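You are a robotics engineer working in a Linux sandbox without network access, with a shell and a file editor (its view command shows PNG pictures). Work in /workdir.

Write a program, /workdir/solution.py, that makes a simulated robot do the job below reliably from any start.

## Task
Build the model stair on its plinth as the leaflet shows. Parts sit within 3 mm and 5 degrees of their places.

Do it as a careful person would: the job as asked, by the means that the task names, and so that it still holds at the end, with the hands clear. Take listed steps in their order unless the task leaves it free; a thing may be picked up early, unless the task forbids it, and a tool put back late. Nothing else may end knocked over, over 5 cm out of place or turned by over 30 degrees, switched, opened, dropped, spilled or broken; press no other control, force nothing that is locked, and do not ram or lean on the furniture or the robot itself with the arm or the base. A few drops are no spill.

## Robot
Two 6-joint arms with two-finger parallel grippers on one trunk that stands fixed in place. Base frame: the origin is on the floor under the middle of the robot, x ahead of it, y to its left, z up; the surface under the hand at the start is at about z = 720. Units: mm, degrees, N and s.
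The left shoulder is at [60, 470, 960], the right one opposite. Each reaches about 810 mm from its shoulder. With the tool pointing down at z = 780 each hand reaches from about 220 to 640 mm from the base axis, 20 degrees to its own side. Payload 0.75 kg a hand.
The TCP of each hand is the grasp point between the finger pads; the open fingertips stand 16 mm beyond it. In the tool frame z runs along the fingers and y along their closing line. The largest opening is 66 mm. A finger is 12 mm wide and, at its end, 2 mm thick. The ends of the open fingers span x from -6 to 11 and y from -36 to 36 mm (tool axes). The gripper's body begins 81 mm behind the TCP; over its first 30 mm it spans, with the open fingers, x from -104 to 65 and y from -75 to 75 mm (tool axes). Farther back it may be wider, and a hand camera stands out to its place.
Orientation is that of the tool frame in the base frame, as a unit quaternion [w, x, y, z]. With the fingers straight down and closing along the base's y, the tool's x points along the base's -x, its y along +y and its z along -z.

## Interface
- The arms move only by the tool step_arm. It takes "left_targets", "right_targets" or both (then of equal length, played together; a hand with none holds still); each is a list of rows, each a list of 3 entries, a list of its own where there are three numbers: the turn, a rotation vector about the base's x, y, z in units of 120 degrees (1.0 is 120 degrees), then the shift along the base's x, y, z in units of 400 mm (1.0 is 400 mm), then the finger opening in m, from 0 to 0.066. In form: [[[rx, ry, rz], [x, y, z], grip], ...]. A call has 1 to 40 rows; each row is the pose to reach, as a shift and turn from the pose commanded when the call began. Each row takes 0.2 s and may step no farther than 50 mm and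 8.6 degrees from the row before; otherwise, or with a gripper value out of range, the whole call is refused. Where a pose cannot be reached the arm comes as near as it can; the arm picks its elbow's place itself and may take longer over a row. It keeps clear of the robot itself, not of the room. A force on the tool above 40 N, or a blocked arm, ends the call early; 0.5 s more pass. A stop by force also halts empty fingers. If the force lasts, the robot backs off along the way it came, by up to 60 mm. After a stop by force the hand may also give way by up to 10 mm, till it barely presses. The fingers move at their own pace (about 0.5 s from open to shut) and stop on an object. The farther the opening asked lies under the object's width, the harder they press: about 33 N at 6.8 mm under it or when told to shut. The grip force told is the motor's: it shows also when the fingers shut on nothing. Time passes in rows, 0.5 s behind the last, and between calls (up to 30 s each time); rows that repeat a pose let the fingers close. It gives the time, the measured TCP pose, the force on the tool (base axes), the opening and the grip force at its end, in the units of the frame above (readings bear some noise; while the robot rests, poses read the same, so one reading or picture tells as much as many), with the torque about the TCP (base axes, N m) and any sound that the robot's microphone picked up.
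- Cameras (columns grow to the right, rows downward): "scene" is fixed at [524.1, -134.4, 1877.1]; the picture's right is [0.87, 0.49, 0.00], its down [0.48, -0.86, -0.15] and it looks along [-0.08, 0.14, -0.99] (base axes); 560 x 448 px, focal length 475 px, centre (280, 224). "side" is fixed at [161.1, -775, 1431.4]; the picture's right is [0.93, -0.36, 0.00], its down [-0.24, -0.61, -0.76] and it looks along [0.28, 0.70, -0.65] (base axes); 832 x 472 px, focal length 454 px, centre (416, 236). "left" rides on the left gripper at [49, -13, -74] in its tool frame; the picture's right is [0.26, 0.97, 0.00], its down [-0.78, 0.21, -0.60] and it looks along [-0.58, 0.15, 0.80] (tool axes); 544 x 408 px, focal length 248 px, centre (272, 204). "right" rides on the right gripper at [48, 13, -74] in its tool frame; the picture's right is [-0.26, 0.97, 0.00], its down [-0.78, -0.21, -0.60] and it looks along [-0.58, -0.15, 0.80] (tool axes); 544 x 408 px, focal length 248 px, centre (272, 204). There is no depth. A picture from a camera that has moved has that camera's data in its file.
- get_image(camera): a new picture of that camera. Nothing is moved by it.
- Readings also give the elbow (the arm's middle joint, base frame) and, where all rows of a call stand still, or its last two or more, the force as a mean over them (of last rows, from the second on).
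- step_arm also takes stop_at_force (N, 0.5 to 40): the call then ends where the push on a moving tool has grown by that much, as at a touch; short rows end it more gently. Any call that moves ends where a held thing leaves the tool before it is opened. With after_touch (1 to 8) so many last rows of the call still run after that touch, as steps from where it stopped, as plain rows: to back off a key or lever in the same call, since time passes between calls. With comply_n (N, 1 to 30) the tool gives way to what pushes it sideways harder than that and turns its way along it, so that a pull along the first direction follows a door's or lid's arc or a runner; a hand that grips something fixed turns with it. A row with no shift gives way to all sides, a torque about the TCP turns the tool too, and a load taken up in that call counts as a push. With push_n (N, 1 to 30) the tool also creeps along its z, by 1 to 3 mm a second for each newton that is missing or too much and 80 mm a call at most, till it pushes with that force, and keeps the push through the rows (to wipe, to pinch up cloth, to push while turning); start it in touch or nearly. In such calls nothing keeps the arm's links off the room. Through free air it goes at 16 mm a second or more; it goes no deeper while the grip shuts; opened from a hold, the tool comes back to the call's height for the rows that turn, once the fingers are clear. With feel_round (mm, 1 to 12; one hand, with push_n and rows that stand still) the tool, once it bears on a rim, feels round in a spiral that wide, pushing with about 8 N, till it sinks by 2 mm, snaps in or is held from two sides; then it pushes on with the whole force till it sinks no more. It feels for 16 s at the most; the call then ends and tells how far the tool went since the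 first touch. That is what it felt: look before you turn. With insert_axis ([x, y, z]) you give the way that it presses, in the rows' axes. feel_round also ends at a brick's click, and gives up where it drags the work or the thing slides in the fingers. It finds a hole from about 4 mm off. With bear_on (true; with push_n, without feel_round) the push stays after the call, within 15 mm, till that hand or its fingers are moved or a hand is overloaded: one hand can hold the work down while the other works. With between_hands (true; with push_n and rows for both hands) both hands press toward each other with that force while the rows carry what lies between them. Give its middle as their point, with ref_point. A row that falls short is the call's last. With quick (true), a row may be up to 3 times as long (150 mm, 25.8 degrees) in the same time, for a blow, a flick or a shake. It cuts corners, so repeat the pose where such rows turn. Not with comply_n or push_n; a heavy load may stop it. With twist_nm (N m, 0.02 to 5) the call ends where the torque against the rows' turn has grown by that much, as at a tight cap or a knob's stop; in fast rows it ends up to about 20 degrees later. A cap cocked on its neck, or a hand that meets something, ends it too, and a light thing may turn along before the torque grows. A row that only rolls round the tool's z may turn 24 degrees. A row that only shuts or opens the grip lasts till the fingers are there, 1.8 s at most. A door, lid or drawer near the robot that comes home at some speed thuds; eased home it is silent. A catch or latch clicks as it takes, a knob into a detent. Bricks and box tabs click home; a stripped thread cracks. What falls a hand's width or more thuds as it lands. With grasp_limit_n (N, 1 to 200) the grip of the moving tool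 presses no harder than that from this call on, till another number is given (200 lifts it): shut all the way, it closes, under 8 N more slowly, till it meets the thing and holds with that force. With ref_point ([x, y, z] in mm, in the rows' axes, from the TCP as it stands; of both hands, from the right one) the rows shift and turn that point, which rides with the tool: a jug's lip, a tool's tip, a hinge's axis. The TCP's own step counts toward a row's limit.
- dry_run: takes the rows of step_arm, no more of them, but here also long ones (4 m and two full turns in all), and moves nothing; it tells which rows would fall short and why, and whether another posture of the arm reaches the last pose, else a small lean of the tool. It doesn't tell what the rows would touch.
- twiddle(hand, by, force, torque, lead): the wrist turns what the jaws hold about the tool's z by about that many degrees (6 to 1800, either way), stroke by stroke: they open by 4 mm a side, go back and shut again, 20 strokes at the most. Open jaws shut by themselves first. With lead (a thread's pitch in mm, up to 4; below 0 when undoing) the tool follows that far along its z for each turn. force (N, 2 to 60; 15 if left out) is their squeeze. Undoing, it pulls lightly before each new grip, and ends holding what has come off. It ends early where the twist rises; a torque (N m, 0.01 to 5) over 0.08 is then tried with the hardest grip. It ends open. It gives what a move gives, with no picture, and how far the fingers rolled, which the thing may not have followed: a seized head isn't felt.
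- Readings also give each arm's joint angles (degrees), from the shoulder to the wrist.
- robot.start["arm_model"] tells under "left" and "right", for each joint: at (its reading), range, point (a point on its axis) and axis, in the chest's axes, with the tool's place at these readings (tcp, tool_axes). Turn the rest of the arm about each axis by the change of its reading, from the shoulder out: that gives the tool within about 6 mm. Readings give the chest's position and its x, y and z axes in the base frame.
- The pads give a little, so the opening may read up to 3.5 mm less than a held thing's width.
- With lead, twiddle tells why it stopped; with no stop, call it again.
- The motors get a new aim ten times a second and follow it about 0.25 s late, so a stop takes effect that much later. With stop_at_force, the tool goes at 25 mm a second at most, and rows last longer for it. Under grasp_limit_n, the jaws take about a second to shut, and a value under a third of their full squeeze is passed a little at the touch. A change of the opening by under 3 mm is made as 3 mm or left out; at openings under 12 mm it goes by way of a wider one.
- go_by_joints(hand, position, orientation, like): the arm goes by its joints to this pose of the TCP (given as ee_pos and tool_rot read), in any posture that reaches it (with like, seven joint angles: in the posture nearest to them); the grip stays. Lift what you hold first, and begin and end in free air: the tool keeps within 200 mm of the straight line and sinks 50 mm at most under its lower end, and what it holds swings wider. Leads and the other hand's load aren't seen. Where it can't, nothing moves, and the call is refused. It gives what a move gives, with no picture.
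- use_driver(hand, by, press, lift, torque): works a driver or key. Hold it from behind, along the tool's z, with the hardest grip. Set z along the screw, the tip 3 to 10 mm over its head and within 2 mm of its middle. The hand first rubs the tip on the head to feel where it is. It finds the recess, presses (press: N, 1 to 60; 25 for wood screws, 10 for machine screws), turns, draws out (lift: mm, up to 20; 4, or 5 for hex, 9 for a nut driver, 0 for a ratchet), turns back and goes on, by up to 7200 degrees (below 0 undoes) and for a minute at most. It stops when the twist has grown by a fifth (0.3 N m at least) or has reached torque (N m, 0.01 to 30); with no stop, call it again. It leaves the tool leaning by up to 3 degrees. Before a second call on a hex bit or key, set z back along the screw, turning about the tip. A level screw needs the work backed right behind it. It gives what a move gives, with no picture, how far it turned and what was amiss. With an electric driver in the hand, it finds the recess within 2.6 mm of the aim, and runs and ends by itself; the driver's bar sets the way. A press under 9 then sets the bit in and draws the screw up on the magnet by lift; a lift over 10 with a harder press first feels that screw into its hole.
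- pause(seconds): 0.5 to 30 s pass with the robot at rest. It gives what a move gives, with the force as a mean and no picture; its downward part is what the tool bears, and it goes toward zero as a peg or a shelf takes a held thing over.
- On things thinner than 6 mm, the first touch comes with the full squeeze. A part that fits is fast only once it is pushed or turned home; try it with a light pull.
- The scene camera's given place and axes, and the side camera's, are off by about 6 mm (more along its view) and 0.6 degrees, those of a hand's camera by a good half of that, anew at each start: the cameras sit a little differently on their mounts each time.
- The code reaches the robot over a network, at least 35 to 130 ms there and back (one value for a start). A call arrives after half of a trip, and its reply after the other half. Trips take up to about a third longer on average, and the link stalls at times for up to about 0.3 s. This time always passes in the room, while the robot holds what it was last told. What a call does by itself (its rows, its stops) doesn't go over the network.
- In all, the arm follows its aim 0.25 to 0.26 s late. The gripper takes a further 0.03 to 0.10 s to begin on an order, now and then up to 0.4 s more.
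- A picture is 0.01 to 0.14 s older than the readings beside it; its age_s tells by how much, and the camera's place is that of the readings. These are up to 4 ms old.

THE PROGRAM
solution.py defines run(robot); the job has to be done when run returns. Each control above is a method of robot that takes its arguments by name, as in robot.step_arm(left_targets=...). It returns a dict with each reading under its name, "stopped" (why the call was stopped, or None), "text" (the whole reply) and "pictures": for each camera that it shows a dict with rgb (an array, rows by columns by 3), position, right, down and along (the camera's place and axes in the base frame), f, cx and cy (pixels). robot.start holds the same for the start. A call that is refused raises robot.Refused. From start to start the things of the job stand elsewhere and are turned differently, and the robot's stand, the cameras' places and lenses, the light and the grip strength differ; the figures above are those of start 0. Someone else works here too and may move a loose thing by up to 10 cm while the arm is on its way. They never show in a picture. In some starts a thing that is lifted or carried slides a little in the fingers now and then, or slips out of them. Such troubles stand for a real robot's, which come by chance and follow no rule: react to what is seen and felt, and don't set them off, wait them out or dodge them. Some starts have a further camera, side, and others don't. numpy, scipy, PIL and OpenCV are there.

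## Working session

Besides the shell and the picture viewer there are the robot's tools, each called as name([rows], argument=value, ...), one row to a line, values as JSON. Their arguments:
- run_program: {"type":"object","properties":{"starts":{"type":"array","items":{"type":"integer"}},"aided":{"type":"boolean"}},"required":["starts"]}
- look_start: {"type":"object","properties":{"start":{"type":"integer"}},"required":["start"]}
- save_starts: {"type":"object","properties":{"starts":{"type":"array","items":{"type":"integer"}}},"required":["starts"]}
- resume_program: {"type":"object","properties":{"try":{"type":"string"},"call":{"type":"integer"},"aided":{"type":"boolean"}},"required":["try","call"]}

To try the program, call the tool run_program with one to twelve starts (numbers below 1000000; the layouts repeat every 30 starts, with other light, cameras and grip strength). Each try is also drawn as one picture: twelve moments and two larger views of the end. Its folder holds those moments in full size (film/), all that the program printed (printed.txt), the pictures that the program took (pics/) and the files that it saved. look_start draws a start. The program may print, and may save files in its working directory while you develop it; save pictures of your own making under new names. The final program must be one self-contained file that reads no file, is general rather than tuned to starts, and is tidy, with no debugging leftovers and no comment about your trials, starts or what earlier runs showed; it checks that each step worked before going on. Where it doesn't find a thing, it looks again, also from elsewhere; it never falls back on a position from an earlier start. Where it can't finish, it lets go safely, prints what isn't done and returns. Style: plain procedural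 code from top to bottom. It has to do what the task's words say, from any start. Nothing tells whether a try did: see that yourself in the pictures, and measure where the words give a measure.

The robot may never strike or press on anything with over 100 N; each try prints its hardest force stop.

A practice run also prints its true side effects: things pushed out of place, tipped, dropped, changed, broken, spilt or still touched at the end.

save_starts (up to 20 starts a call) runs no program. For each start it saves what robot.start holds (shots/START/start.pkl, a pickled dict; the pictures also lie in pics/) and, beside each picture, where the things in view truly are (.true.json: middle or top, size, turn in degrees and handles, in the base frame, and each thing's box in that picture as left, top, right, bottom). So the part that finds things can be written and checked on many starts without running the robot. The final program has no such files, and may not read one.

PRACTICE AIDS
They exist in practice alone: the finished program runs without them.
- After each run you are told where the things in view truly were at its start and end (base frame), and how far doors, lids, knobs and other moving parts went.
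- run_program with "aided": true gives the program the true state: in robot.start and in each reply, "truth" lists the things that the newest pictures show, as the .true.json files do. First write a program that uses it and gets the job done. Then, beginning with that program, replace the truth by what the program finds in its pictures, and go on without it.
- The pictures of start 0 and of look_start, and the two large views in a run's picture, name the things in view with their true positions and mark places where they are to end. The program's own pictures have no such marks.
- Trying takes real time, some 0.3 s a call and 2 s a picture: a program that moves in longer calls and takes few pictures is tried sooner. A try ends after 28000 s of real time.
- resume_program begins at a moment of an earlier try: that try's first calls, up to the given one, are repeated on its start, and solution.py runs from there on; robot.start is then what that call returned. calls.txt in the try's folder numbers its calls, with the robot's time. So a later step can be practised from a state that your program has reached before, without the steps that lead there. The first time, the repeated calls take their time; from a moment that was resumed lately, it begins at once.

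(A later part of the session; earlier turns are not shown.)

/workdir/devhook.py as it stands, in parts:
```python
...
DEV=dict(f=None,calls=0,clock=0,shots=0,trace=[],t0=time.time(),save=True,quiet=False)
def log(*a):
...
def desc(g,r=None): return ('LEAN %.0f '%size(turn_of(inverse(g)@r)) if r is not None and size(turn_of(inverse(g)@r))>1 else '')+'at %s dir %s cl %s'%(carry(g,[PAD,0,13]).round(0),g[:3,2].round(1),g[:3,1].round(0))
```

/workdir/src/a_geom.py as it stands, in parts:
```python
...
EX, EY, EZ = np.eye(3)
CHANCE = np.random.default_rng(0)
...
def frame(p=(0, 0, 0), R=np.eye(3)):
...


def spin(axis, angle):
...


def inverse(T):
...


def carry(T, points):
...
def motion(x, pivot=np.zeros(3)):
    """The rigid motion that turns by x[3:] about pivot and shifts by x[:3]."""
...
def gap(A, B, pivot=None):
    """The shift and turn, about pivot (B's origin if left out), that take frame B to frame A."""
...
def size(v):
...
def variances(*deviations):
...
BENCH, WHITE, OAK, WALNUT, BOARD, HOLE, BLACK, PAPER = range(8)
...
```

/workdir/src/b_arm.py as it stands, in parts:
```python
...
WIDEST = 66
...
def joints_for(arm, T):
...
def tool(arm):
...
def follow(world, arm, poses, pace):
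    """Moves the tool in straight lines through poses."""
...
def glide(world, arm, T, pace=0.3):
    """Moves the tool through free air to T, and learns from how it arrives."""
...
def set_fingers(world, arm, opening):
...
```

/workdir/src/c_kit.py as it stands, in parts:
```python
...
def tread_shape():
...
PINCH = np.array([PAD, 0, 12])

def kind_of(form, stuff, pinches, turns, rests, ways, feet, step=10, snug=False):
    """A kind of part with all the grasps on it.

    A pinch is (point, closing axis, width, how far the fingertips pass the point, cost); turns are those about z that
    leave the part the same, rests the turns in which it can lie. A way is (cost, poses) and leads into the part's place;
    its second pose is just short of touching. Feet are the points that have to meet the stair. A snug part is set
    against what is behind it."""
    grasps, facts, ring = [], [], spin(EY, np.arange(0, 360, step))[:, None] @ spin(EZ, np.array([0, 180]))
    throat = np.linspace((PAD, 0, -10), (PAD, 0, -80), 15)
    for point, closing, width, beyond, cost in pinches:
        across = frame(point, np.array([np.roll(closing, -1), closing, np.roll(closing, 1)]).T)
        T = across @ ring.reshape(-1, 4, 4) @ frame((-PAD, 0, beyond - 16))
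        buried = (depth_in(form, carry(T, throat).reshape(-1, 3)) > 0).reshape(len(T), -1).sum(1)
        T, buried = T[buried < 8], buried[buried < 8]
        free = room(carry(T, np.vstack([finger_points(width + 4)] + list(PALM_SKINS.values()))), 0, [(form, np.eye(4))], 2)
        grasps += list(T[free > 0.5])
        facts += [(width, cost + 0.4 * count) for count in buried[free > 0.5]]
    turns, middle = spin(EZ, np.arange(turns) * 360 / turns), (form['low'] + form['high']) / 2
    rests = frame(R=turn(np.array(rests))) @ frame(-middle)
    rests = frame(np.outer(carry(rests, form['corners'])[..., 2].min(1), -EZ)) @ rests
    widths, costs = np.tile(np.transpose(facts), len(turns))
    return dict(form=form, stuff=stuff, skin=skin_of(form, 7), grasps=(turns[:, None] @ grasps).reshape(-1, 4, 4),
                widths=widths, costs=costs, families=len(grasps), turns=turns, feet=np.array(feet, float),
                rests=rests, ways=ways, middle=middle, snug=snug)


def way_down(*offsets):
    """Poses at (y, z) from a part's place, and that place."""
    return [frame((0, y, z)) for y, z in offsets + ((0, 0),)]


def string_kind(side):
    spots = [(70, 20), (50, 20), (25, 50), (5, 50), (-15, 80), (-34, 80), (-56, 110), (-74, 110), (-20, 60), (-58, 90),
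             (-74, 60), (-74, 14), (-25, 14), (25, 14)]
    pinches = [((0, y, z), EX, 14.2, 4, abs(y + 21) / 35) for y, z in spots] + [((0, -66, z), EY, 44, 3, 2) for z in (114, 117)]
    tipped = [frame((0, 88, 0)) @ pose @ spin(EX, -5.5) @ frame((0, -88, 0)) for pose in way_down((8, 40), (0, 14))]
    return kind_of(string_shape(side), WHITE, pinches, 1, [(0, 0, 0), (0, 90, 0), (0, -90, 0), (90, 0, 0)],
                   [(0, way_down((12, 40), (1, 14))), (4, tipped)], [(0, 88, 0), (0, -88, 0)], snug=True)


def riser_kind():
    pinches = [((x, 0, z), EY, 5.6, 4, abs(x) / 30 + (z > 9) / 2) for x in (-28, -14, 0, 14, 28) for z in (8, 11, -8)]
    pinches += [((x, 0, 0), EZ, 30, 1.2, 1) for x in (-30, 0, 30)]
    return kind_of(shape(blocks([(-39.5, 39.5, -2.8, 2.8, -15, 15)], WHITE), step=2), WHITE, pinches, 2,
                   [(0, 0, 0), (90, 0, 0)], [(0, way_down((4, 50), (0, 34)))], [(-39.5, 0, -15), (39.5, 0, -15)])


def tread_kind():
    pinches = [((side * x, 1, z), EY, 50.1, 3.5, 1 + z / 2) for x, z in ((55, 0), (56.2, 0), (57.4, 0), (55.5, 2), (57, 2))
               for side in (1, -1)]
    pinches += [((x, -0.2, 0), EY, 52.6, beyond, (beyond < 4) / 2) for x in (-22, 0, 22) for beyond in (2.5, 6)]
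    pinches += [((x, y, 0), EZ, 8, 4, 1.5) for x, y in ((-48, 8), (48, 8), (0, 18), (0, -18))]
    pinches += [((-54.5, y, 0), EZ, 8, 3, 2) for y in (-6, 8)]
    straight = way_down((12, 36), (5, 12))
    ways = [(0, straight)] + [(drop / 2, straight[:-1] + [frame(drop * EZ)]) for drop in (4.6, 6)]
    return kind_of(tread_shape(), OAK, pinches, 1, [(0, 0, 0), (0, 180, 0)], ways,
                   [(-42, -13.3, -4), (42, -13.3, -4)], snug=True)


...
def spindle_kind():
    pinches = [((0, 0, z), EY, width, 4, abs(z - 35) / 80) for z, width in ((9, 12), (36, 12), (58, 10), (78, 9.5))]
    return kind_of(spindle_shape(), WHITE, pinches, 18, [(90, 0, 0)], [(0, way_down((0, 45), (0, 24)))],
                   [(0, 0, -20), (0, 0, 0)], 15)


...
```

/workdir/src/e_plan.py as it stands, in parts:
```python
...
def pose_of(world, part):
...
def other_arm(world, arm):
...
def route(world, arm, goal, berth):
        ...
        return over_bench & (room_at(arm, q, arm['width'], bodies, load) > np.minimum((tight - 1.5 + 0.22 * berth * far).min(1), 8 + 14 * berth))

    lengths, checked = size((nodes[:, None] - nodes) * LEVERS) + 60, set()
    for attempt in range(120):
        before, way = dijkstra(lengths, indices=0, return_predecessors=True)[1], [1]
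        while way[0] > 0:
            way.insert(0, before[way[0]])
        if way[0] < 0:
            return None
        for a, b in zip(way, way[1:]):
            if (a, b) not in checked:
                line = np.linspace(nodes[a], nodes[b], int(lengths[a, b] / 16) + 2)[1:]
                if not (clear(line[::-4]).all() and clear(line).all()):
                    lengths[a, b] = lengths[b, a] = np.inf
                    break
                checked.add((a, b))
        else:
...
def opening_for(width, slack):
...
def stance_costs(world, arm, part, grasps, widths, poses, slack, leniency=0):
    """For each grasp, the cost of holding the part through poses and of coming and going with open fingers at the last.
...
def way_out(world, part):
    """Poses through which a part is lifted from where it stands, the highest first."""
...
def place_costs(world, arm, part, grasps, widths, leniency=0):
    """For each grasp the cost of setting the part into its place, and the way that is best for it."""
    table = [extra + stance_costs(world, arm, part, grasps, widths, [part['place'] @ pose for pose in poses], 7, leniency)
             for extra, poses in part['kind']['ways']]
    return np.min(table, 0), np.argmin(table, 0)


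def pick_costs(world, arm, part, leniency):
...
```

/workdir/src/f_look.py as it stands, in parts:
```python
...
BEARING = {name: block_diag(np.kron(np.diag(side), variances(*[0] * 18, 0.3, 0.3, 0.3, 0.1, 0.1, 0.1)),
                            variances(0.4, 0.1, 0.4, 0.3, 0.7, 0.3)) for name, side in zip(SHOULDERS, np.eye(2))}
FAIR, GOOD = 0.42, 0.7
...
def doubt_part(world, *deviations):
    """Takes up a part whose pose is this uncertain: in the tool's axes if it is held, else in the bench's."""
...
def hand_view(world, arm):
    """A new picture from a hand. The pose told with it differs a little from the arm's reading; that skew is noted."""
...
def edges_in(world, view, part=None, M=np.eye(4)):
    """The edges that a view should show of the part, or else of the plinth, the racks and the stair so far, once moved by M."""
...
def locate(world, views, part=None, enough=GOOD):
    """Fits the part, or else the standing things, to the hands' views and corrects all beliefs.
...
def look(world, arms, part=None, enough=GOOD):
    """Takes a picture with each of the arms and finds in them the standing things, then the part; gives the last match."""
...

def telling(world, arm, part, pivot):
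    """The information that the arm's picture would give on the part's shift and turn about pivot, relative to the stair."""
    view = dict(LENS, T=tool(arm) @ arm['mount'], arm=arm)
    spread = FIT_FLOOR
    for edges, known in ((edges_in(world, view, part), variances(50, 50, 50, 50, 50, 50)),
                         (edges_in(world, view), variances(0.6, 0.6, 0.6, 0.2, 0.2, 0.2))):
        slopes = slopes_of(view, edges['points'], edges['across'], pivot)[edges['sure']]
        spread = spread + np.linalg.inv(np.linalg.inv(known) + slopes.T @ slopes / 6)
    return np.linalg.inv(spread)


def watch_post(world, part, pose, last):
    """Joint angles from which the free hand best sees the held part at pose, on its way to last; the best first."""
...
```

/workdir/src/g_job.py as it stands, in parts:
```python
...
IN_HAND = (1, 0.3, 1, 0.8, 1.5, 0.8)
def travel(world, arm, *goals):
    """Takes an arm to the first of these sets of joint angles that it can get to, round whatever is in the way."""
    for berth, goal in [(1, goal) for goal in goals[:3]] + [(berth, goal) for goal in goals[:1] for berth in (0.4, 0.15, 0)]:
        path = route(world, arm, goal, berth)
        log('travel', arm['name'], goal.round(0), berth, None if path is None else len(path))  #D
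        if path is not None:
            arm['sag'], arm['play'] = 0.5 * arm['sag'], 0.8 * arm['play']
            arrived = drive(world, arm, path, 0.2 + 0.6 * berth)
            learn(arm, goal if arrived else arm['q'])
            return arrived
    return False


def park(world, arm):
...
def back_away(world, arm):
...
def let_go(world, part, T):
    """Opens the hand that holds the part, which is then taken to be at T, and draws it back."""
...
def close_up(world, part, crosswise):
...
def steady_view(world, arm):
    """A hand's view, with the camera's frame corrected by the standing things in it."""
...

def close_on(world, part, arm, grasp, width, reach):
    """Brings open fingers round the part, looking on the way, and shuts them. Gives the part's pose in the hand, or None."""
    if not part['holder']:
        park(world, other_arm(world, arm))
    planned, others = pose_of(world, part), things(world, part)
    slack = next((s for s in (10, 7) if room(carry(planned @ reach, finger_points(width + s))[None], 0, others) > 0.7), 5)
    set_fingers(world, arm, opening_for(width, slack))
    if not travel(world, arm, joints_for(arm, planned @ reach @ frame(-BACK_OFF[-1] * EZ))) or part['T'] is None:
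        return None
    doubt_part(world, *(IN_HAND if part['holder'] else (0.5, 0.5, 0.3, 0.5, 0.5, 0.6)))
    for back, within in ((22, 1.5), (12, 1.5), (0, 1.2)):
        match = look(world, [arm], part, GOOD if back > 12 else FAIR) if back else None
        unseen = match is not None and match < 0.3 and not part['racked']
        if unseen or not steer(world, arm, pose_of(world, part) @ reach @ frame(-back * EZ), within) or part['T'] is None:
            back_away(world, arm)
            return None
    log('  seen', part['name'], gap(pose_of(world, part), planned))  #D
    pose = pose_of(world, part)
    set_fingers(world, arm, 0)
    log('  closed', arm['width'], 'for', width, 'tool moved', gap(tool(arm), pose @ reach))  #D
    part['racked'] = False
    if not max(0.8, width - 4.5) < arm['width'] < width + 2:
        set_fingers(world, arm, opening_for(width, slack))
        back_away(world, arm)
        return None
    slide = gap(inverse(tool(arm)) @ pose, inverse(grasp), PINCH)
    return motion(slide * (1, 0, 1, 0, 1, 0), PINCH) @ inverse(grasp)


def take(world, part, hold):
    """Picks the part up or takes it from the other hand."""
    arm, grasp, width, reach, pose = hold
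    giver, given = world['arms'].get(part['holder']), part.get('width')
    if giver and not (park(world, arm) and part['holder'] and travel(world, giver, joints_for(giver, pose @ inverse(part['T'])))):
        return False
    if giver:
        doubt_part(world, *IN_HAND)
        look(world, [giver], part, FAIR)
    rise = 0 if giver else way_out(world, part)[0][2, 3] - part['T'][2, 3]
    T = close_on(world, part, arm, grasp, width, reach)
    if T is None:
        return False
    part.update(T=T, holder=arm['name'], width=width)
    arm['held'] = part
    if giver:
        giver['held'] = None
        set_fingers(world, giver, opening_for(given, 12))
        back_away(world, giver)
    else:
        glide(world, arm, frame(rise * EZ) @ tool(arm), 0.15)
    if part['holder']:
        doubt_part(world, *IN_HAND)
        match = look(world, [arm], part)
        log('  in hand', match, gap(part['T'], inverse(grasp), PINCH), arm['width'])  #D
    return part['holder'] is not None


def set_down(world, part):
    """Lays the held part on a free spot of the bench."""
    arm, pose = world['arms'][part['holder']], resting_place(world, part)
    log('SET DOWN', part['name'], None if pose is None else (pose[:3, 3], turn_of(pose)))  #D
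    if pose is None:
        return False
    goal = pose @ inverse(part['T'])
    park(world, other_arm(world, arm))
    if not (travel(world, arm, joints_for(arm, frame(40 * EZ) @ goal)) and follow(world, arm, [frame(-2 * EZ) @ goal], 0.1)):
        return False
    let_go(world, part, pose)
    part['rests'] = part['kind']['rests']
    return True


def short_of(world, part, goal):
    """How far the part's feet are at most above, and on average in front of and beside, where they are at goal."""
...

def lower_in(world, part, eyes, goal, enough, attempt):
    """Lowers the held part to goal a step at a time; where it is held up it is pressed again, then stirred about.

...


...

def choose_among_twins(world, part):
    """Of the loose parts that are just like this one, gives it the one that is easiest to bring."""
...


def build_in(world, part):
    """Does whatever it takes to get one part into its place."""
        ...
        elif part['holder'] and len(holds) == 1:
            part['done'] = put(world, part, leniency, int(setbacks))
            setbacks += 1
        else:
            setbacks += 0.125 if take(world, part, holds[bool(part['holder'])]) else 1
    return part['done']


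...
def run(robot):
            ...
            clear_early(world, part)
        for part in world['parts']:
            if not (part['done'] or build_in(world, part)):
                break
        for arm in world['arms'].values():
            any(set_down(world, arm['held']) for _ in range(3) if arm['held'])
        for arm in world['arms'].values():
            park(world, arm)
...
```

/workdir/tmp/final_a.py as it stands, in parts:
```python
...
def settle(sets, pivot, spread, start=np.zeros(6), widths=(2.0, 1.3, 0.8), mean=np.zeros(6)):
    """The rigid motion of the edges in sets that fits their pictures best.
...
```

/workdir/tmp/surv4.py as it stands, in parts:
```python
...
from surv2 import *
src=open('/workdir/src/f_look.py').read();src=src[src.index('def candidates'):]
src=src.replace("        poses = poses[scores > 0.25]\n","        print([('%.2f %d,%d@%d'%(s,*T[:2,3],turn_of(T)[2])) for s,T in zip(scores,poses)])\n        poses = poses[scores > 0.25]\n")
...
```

```bash
cd /workdir; python3 - <<'E'
s=open('src/c_kit.py').read()
s=s.replace("""    pinches += [((-54.5, y, 0), EZ, 8, 3, 2) for y in (-6, 8)]
""","")
s=s.replace('''def way_down(*offsets):
    """Poses at (y, z) from a part's place, and that place."""
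    return [frame((0, y, z)) for y, z in offsets + ((0, 0),)]
''','''def way_down(*offsets):
    """Poses at (y, z) from a part's place, and that place."""
    return [frame((0, y, z)) for y, z in offsets + ((0, 0),)]


def ways_dropping(way, *drops):
    """A way, and dearer ones in which the part is let go that high over its place."""
    return [(0, way)] + [(drop / 2, way[:-1] + [frame(drop * EZ)]) for drop in drops]
''')
s=s.replace("[(0, 0, 0), (90, 0, 0)], [(0, way_down((4, 50), (0, 34)))], [(-39.5, 0, -15), (39.5, 0, -15)])",
 "[(0, 0, 0), (90, 0, 0)], ways_dropping(way_down((4, 50), (0, 34)), 4, 9), [(-39.5, 0, -15), (39.5, 0, -15)])")
s=s.replace("""    straight = way_down((12, 36), (5, 12))
    ways = [(0, straight)] + [(drop / 2, straight[:-1] + [frame(drop * EZ)]) for drop in (4.6, 6)]
    return kind_of(tread_shape(), OAK, pinches, 1, [(0, 0, 0), (0, 180, 0)], ways,
""","""    return kind_of(tread_shape(), OAK, pinches, 1, [(0, 0, 0), (0, 180, 0)], ways_dropping(way_down((12, 36), (5, 12)), 4.6, 6),
""")
s=s.replace("feet, step=10, snug=False):","feet, step=10, snug=False, slim=False):")
s=s.replace("""    against what is behind it.\"\"\"""","""    against what is behind it; a slim one is best held with its tip toward the hand's camera.\"\"\"""")
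s=s.replace("middle=middle, snug=snug)","middle=middle, snug=snug, slim=slim)")
s=s.replace("[(0, 0, -20), (0, 0, 0)], 15)","[(0, 0, -20), (0, 0, 0)], 15, slim=True)")
s=s.replace("""    pinches = [((0, y, z), EX, 14.2, 4, abs(y + 21) / 35) for y, z in spots] + [((0, -66, z), EY, 44, 3, 2) for z in (114, 117)]
""","""    pinches = [((0, y, z), EX, 14.2, 4, abs(y + 21) / 35) for y, z in spots] + [((0, -66, z), EY, 44, 3, 2) for z in (114, 117)]
    pinches += [((0, -66, 104), EY, 44, 3, 3), ((0, 71, 16), EZ, 32, 3, 5)]
""")
open('src/c_kit.py','w').write(s)

s=open('src/e_plan.py').read()
s=s.replace("""             for extra, poses in part['kind']['ways']]
    return np.min(table, 0), np.argmin(table, 0)
""","""             for extra, poses in part['kind']['ways']]
    hidden = np.clip(1 - carry(inverse(grasps), part['kind']['feet'][0])[:, 0] / 15, 0, 1)
    return np.min(table, 0) + 3.5 * part['kind']['slim'] * hidden, np.argmin(table, 0)
""")
open('src/e_plan.py','w').write(s)

s=open('src/g_job.py').read()
a=s.index("def lower_in(");b=s.index("def choose_among_twins")
s=s[:a]+'''def lower_in(world, part, eyes, above, goal, enough, attempt):
    """Lowers the held part from above to goal a step at a time. It gives up on a rim; further in it stirs the part about.

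    A snug part is first brought back against the stair, which deflects a hand sideways; the top tread has nothing behind it
    to lean on, and a finger keeps it a little forward. Later attempts aim a little aside."""
    arm, snug, stuck = eyes[0], part['kind']['snug'], 0
    aside = CHANCE.normal(size=3) * (1, 1 - snug, 0) * min(0.3 * attempt, 1.2)
    aside += (snug and part['name'] != 'tread 4') * np.array([1 if arm['name'] == 'right' else -1, -0.9, 0])
    drop, mouth, (height, out, _) = goal[2, 3] - part['place'][2, 3], above[2, 3] - goal[2, 3] - 7, short_of(world, part, goal)
    for _ in range(16):
        tucking = snug and out > 1.6 and height + drop > 6.5
        if stuck > (0 if tucking or height > max(mouth, 7.5 - drop) else 3):
            break
        level = height + 0.5 if tucking else max(height - (8 if height < mouth else 7), -2)
        star = carry(spin(EZ, CHANCE.uniform(0, 360) + 144 * np.arange(6)), (0.4 + 0.7 * stuck) * EX)
        spots = aside + level * EZ + np.vstack([star[:6 * (stuck > 1 and not snug)], np.zeros(3)])
        if not follow(world, arm, frame(spots) @ goal @ inverse(part['T']), 0.06):
            return False
        world['doubt'] += BEARING[arm['name']]
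        match = locate(world, [hand_view(world, eye) for eye in eyes], part, enough) or 0
        before, (height, out, beside) = height, short_of(world, part, goal)
        log('  lower', stuck, level, match, 'h', height + drop, 'off', gap(pose_of(world, part), part['place']), 'F', DEV['trace'][-len(eyes) - 1][3][arm['name'] + '_ft_force'])  #D
        play = 0.5 + 0.15 * attempt + 1.1 * (height + drop < mouth + drop + 1.7)
        if height + drop < 2.5 + stuck * (1 - 0.3 * snug) or (drop and height < 2.5 and max(out, beside - 0.5) < play):
            return True
        stuck = 0 if height < before - 3 or (tucking and out < 1.6) else stuck + 1 + snug * stuck
    return False


def seated(world, part, eyes):
    """Looks whether a part that was let go sits in its place; where that isn't clear, again from other sides."""
    kind = part['kind']
    for enough in (0.5, 0.45, 0.35):
        part['T'] = part['place']
        doubt_part(world, 0.6, 0.6, 1, 0.7, 0.7, 0.7)
        match = (look(world, eyes, part) if eyes else None) or 0
        off = gap(part['T'], part['place'], carry(part['place'], kind['middle']))
        farthest = size(carry(part['T'] - part['place'], kind['form']['corners'])).max()
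        log('PUT', part['name'], match, off)  #D
        if match > enough and size(off[:3]) < 2.2 and size(off[3:]) < 3.5 and farthest < (2.5 if kind['snug'] else 6):
            part['T'] = part['place']
            return True
        part['racked'] = match > 0.5
        if enough > 0.35:
            eyes = [arm for arm in [close_up(world, part, [tool(eye)[:3, 3] for eye in eyes[-1:]])] if arm]
    if not part['racked']:
        part.update(T=None, rests=kind['rests'], last=part['place'][:3, 3])
    return False


def work_home(world, part, above, goal, margin, attempts):
    """Takes the held part from that margin over the pose above down to goal, watched by the other hand, and lets go there."""
    arm = world['arms'][part['holder']]
    watcher, posts = other_arm(world, arm), watch_post(world, part, above, goal)
    set_fingers(world, watcher, WIDEST)
    eyes = [arm, watcher] if travel(world, watcher, *posts) else [arm]
    if not part['holder']:
        return False
    doubt_part(world, *IN_HAND)
    for attempt in attempts:
        for pose in (frame(margin * EZ) @ above, above):
            match = look(world, eyes, part) or 0
            log('  at', match, gap(pose_of(world, part), part['place']))  #D
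            if match < 0.3 or not glide(world, arm, pose @ inverse(part['T']), 0.1):
                return False
        if lower_in(world, part, eyes, above, goal, min(match - 0.1, GOOD), attempt):
            let_go(world, part, part['place'])
            return seated(world, part, eyes)
        if not (part['holder'] and follow(world, arm, [frame(1.4 * margin * EZ) @ above @ inverse(part['T'])], 0.1)):
            break
    return False


def put(world, part, leniency, tries):
    """Brings the held part to its place and sets it in; tells whether it sits there."""
    arm, kind = world['arms'][part['holder']], part['kind']
    widths = np.full(len(kind['turns']), part['width'])
    costs, ways = place_costs(world, arm, part, kind['turns'] @ inverse(part['T']), widths, leniency + 2)
    part['T'] = part['T'] @ inverse(kind['turns'][costs.argmin()])
    first, above, goal = [part['place'] @ pose for pose in kind['ways'][ways[costs.argmin()]][1]]
    park(world, other_arm(world, arm))
    if not (part['holder'] and travel(world, arm, joints_for(arm, first @ inverse(part['T'])))):
        return False
    done = work_home(world, part, above, goal, 7, range(tries, tries + 6))
    if part['holder']:
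        glide(world, arm, first @ inverse(part['T']))
    return done


def reseat(world, part):
    """Pinches a part that is a little out of its place and works it home without taking it out."""
    kind, arms, hover = part['kind'], list(world['arms'].values()), part['kind']['ways'][0][1][1][2, 3]
    above = frame((hover - 2 if hover < 13 else 3) * EZ) @ part['place']
    costs = [stance_costs(world, arm, part, kind['grasps'], kind['widths'], [above, part['place'], part['T']], 7, 1.5) for arm in arms]
    costs = costs + kind['costs'] + CHANCE.uniform(0, 0.5, len(kind['costs']))
    side, best = np.unravel_index(costs.argmin(), costs.shape)
    log('RESEAT', part['name'], costs.min(), arms[side]['name'], desc(kind['grasps'][best]))  #D
    if costs.min() == np.inf or not pinch(world, part, arms[side], kind['grasps'][best], kind['widths'][best], kind['grasps'][best]):
        return False
    done = work_home(world, part, above, part['place'], 1, range(4))
    if part['holder']:
        let_go(world, part, pose_of(world, part))
        return seated(world, part, [])
    return done


def empty_hands(world):
    for arm in world['arms'].values():
        any(set_down(world, arm['held']) for _ in range(3) if arm['held'])
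    return not any(arm['held'] for arm in world['arms'].values())


def mend(world, latest):
    """Looks whether the parts set before the latest are still in their places, and sees to those that aren't."""
    views = [steady_view(world, arm) for arm in world['arms'].values()]
    doubted = [part for part in world['parts'] if part['done'] and part is not latest and any(amiss(world, view, part) for view in views)]
    for part in doubted:
        log('AMISS', part['name'])  #D
        if empty_hands(world):
            part['done'] = False
            part['done'] = seated(world, part, []) or any(reseat(world, part) for _ in range(3) if part['T'] is not None)


'''+s[b:]
a=s.index("def take(");b=s.index("def set_down")
s=s[:a]+'''def take(world, part, hold):
    """Picks the part up or takes it from the other hand."""
    arm, grasp, width, reach, pose = hold
    giver, given = world['arms'].get(part['holder']), part.get('width')
    if giver and not (park(world, arm) and part['holder'] and travel(world, giver, joints_for(giver, pose @ inverse(part['T'])))):
        return False
    if giver:
        doubt_part(world, *IN_HAND)
        look(world, [giver], part, FAIR)
    rise = 0 if giver else way_out(world, part)[0][2, 3] - part['T'][2, 3]
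    if not pinch(world, part, arm, grasp, width, reach):
        return False
    if giver:
        giver['held'] = None
        set_fingers(world, giver, opening_for(given, 12))
        back_away(world, giver)
    else:
        glide(world, arm, frame(rise * EZ) @ tool(arm), 0.15)
    if part['holder']:
        doubt_part(world, *IN_HAND)
        match = look(world, [arm], part)
        log('  in hand', match, gap(part['T'], inverse(grasp), PINCH), arm['width'])  #D
    return part['holder'] is not None


'''+s[b:]
s=s.replace('''def close_on(world, part, arm, grasp, width, reach):
    """Brings open fingers round the part, looking on the way, and shuts them. Gives the part's pose in the hand, or None."""''',
'''def pinch(world, part, arm, grasp, width, reach):
    """Brings open fingers round the part, looking on the way, and shuts them; tells whether they hold it."""''')
a=s.index("def pinch(");b=s.index("def take(")
t=s[a:b].replace("return None","return False").replace("""    return motion(slide * (1, 0, 1, 0, 1, 0), PINCH) @ inverse(grasp)
""","""    part.update(T=motion(slide * (1, 0, 1, 0, 1, 0), PINCH) @ inverse(grasp), holder=arm['name'], width=width)
    arm['held'] = part
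    return True
""")
s=s[:a]+t+s[b:]
s=s.replace("""            part['done'] = put(world, part, leniency, int(setbacks))
            setbacks += 1
""","""            part['done'] = put(world, part, leniency, int(setbacks))
            setbacks += 1
            mend(world, part)
""")
s=s.replace("""        for part in world['parts']:
            if not (part['done'] or build_in(world, part)):
                break
        for arm in world['arms'].values():
            any(set_down(world, arm['held']) for _ in range(3) if arm['held'])
""","""        for _ in range(len(world['parts']) + 6):
            part = next((part for part in world['parts'] if not part['done']), None)
            if not (part and empty_hands(world) and build_in(world, part)):
                break
        empty_hands(world)
""")
open('src/g_job.py','w').write(s)

s=open('src/f_look.py').read()
s=s.replace('''def telling(''','''def amiss(world, view, part):
    """Whether a view should show the part well where it is believed to be, but does not."""
    edges, spread = edges_in(world, view, part), variances(0.5, 0.5, 0.5, 0.3, 0.3, 0.3)
    return edges['weight'].sum() > 25 and settle([edges], edges['points'].mean(0), spread, widths=(1.3, 0.8))[2] < 0.3


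def telling(''')
open('src/f_look.py','w').write(s)
E
grep -n "close_on" src/*.py tmp/t_*.py | head; sed -n '/^def build_in/,/^def clear_early/p' src/g_job.py
```

```text
def build_in(world, part):
    """Does whatever it takes to get one part into its place."""
    choose_among_twins(world, part)
    setbacks = 0
    while setbacks < 9 and not part['done']:
        if not (part['holder'] or part['racked'] or find(world, part)):
            setbacks += 4
            continue
        for leniency in (0, 1.5, 3):
            holds, cost = plan(world, part, leniency, min(setbacks, 3))
            if holds:
                break
        log('PLAN', part['name'], setbacks, leniency, cost, holds and ' -> '.join(h[0]['name'] + ' ' + desc(h[1], h[3]) for h in holds))  #D
        if not holds or (part['holder'] and int(setbacks) in (3, 6)):
            part['racked'] = False
            setbacks += 1 if part['holder'] and set_down(world, part) else 3
        elif part['holder'] and len(holds) == 1:
            part['done'] = put(world, part, leniency, int(setbacks))
            setbacks += 1
            mend(world, part)
        else:
            setbacks += 0.125 if take(world, part, holds[bool(part['holder'])]) else 1
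    return part['done']


def clear_early(world, part):
```

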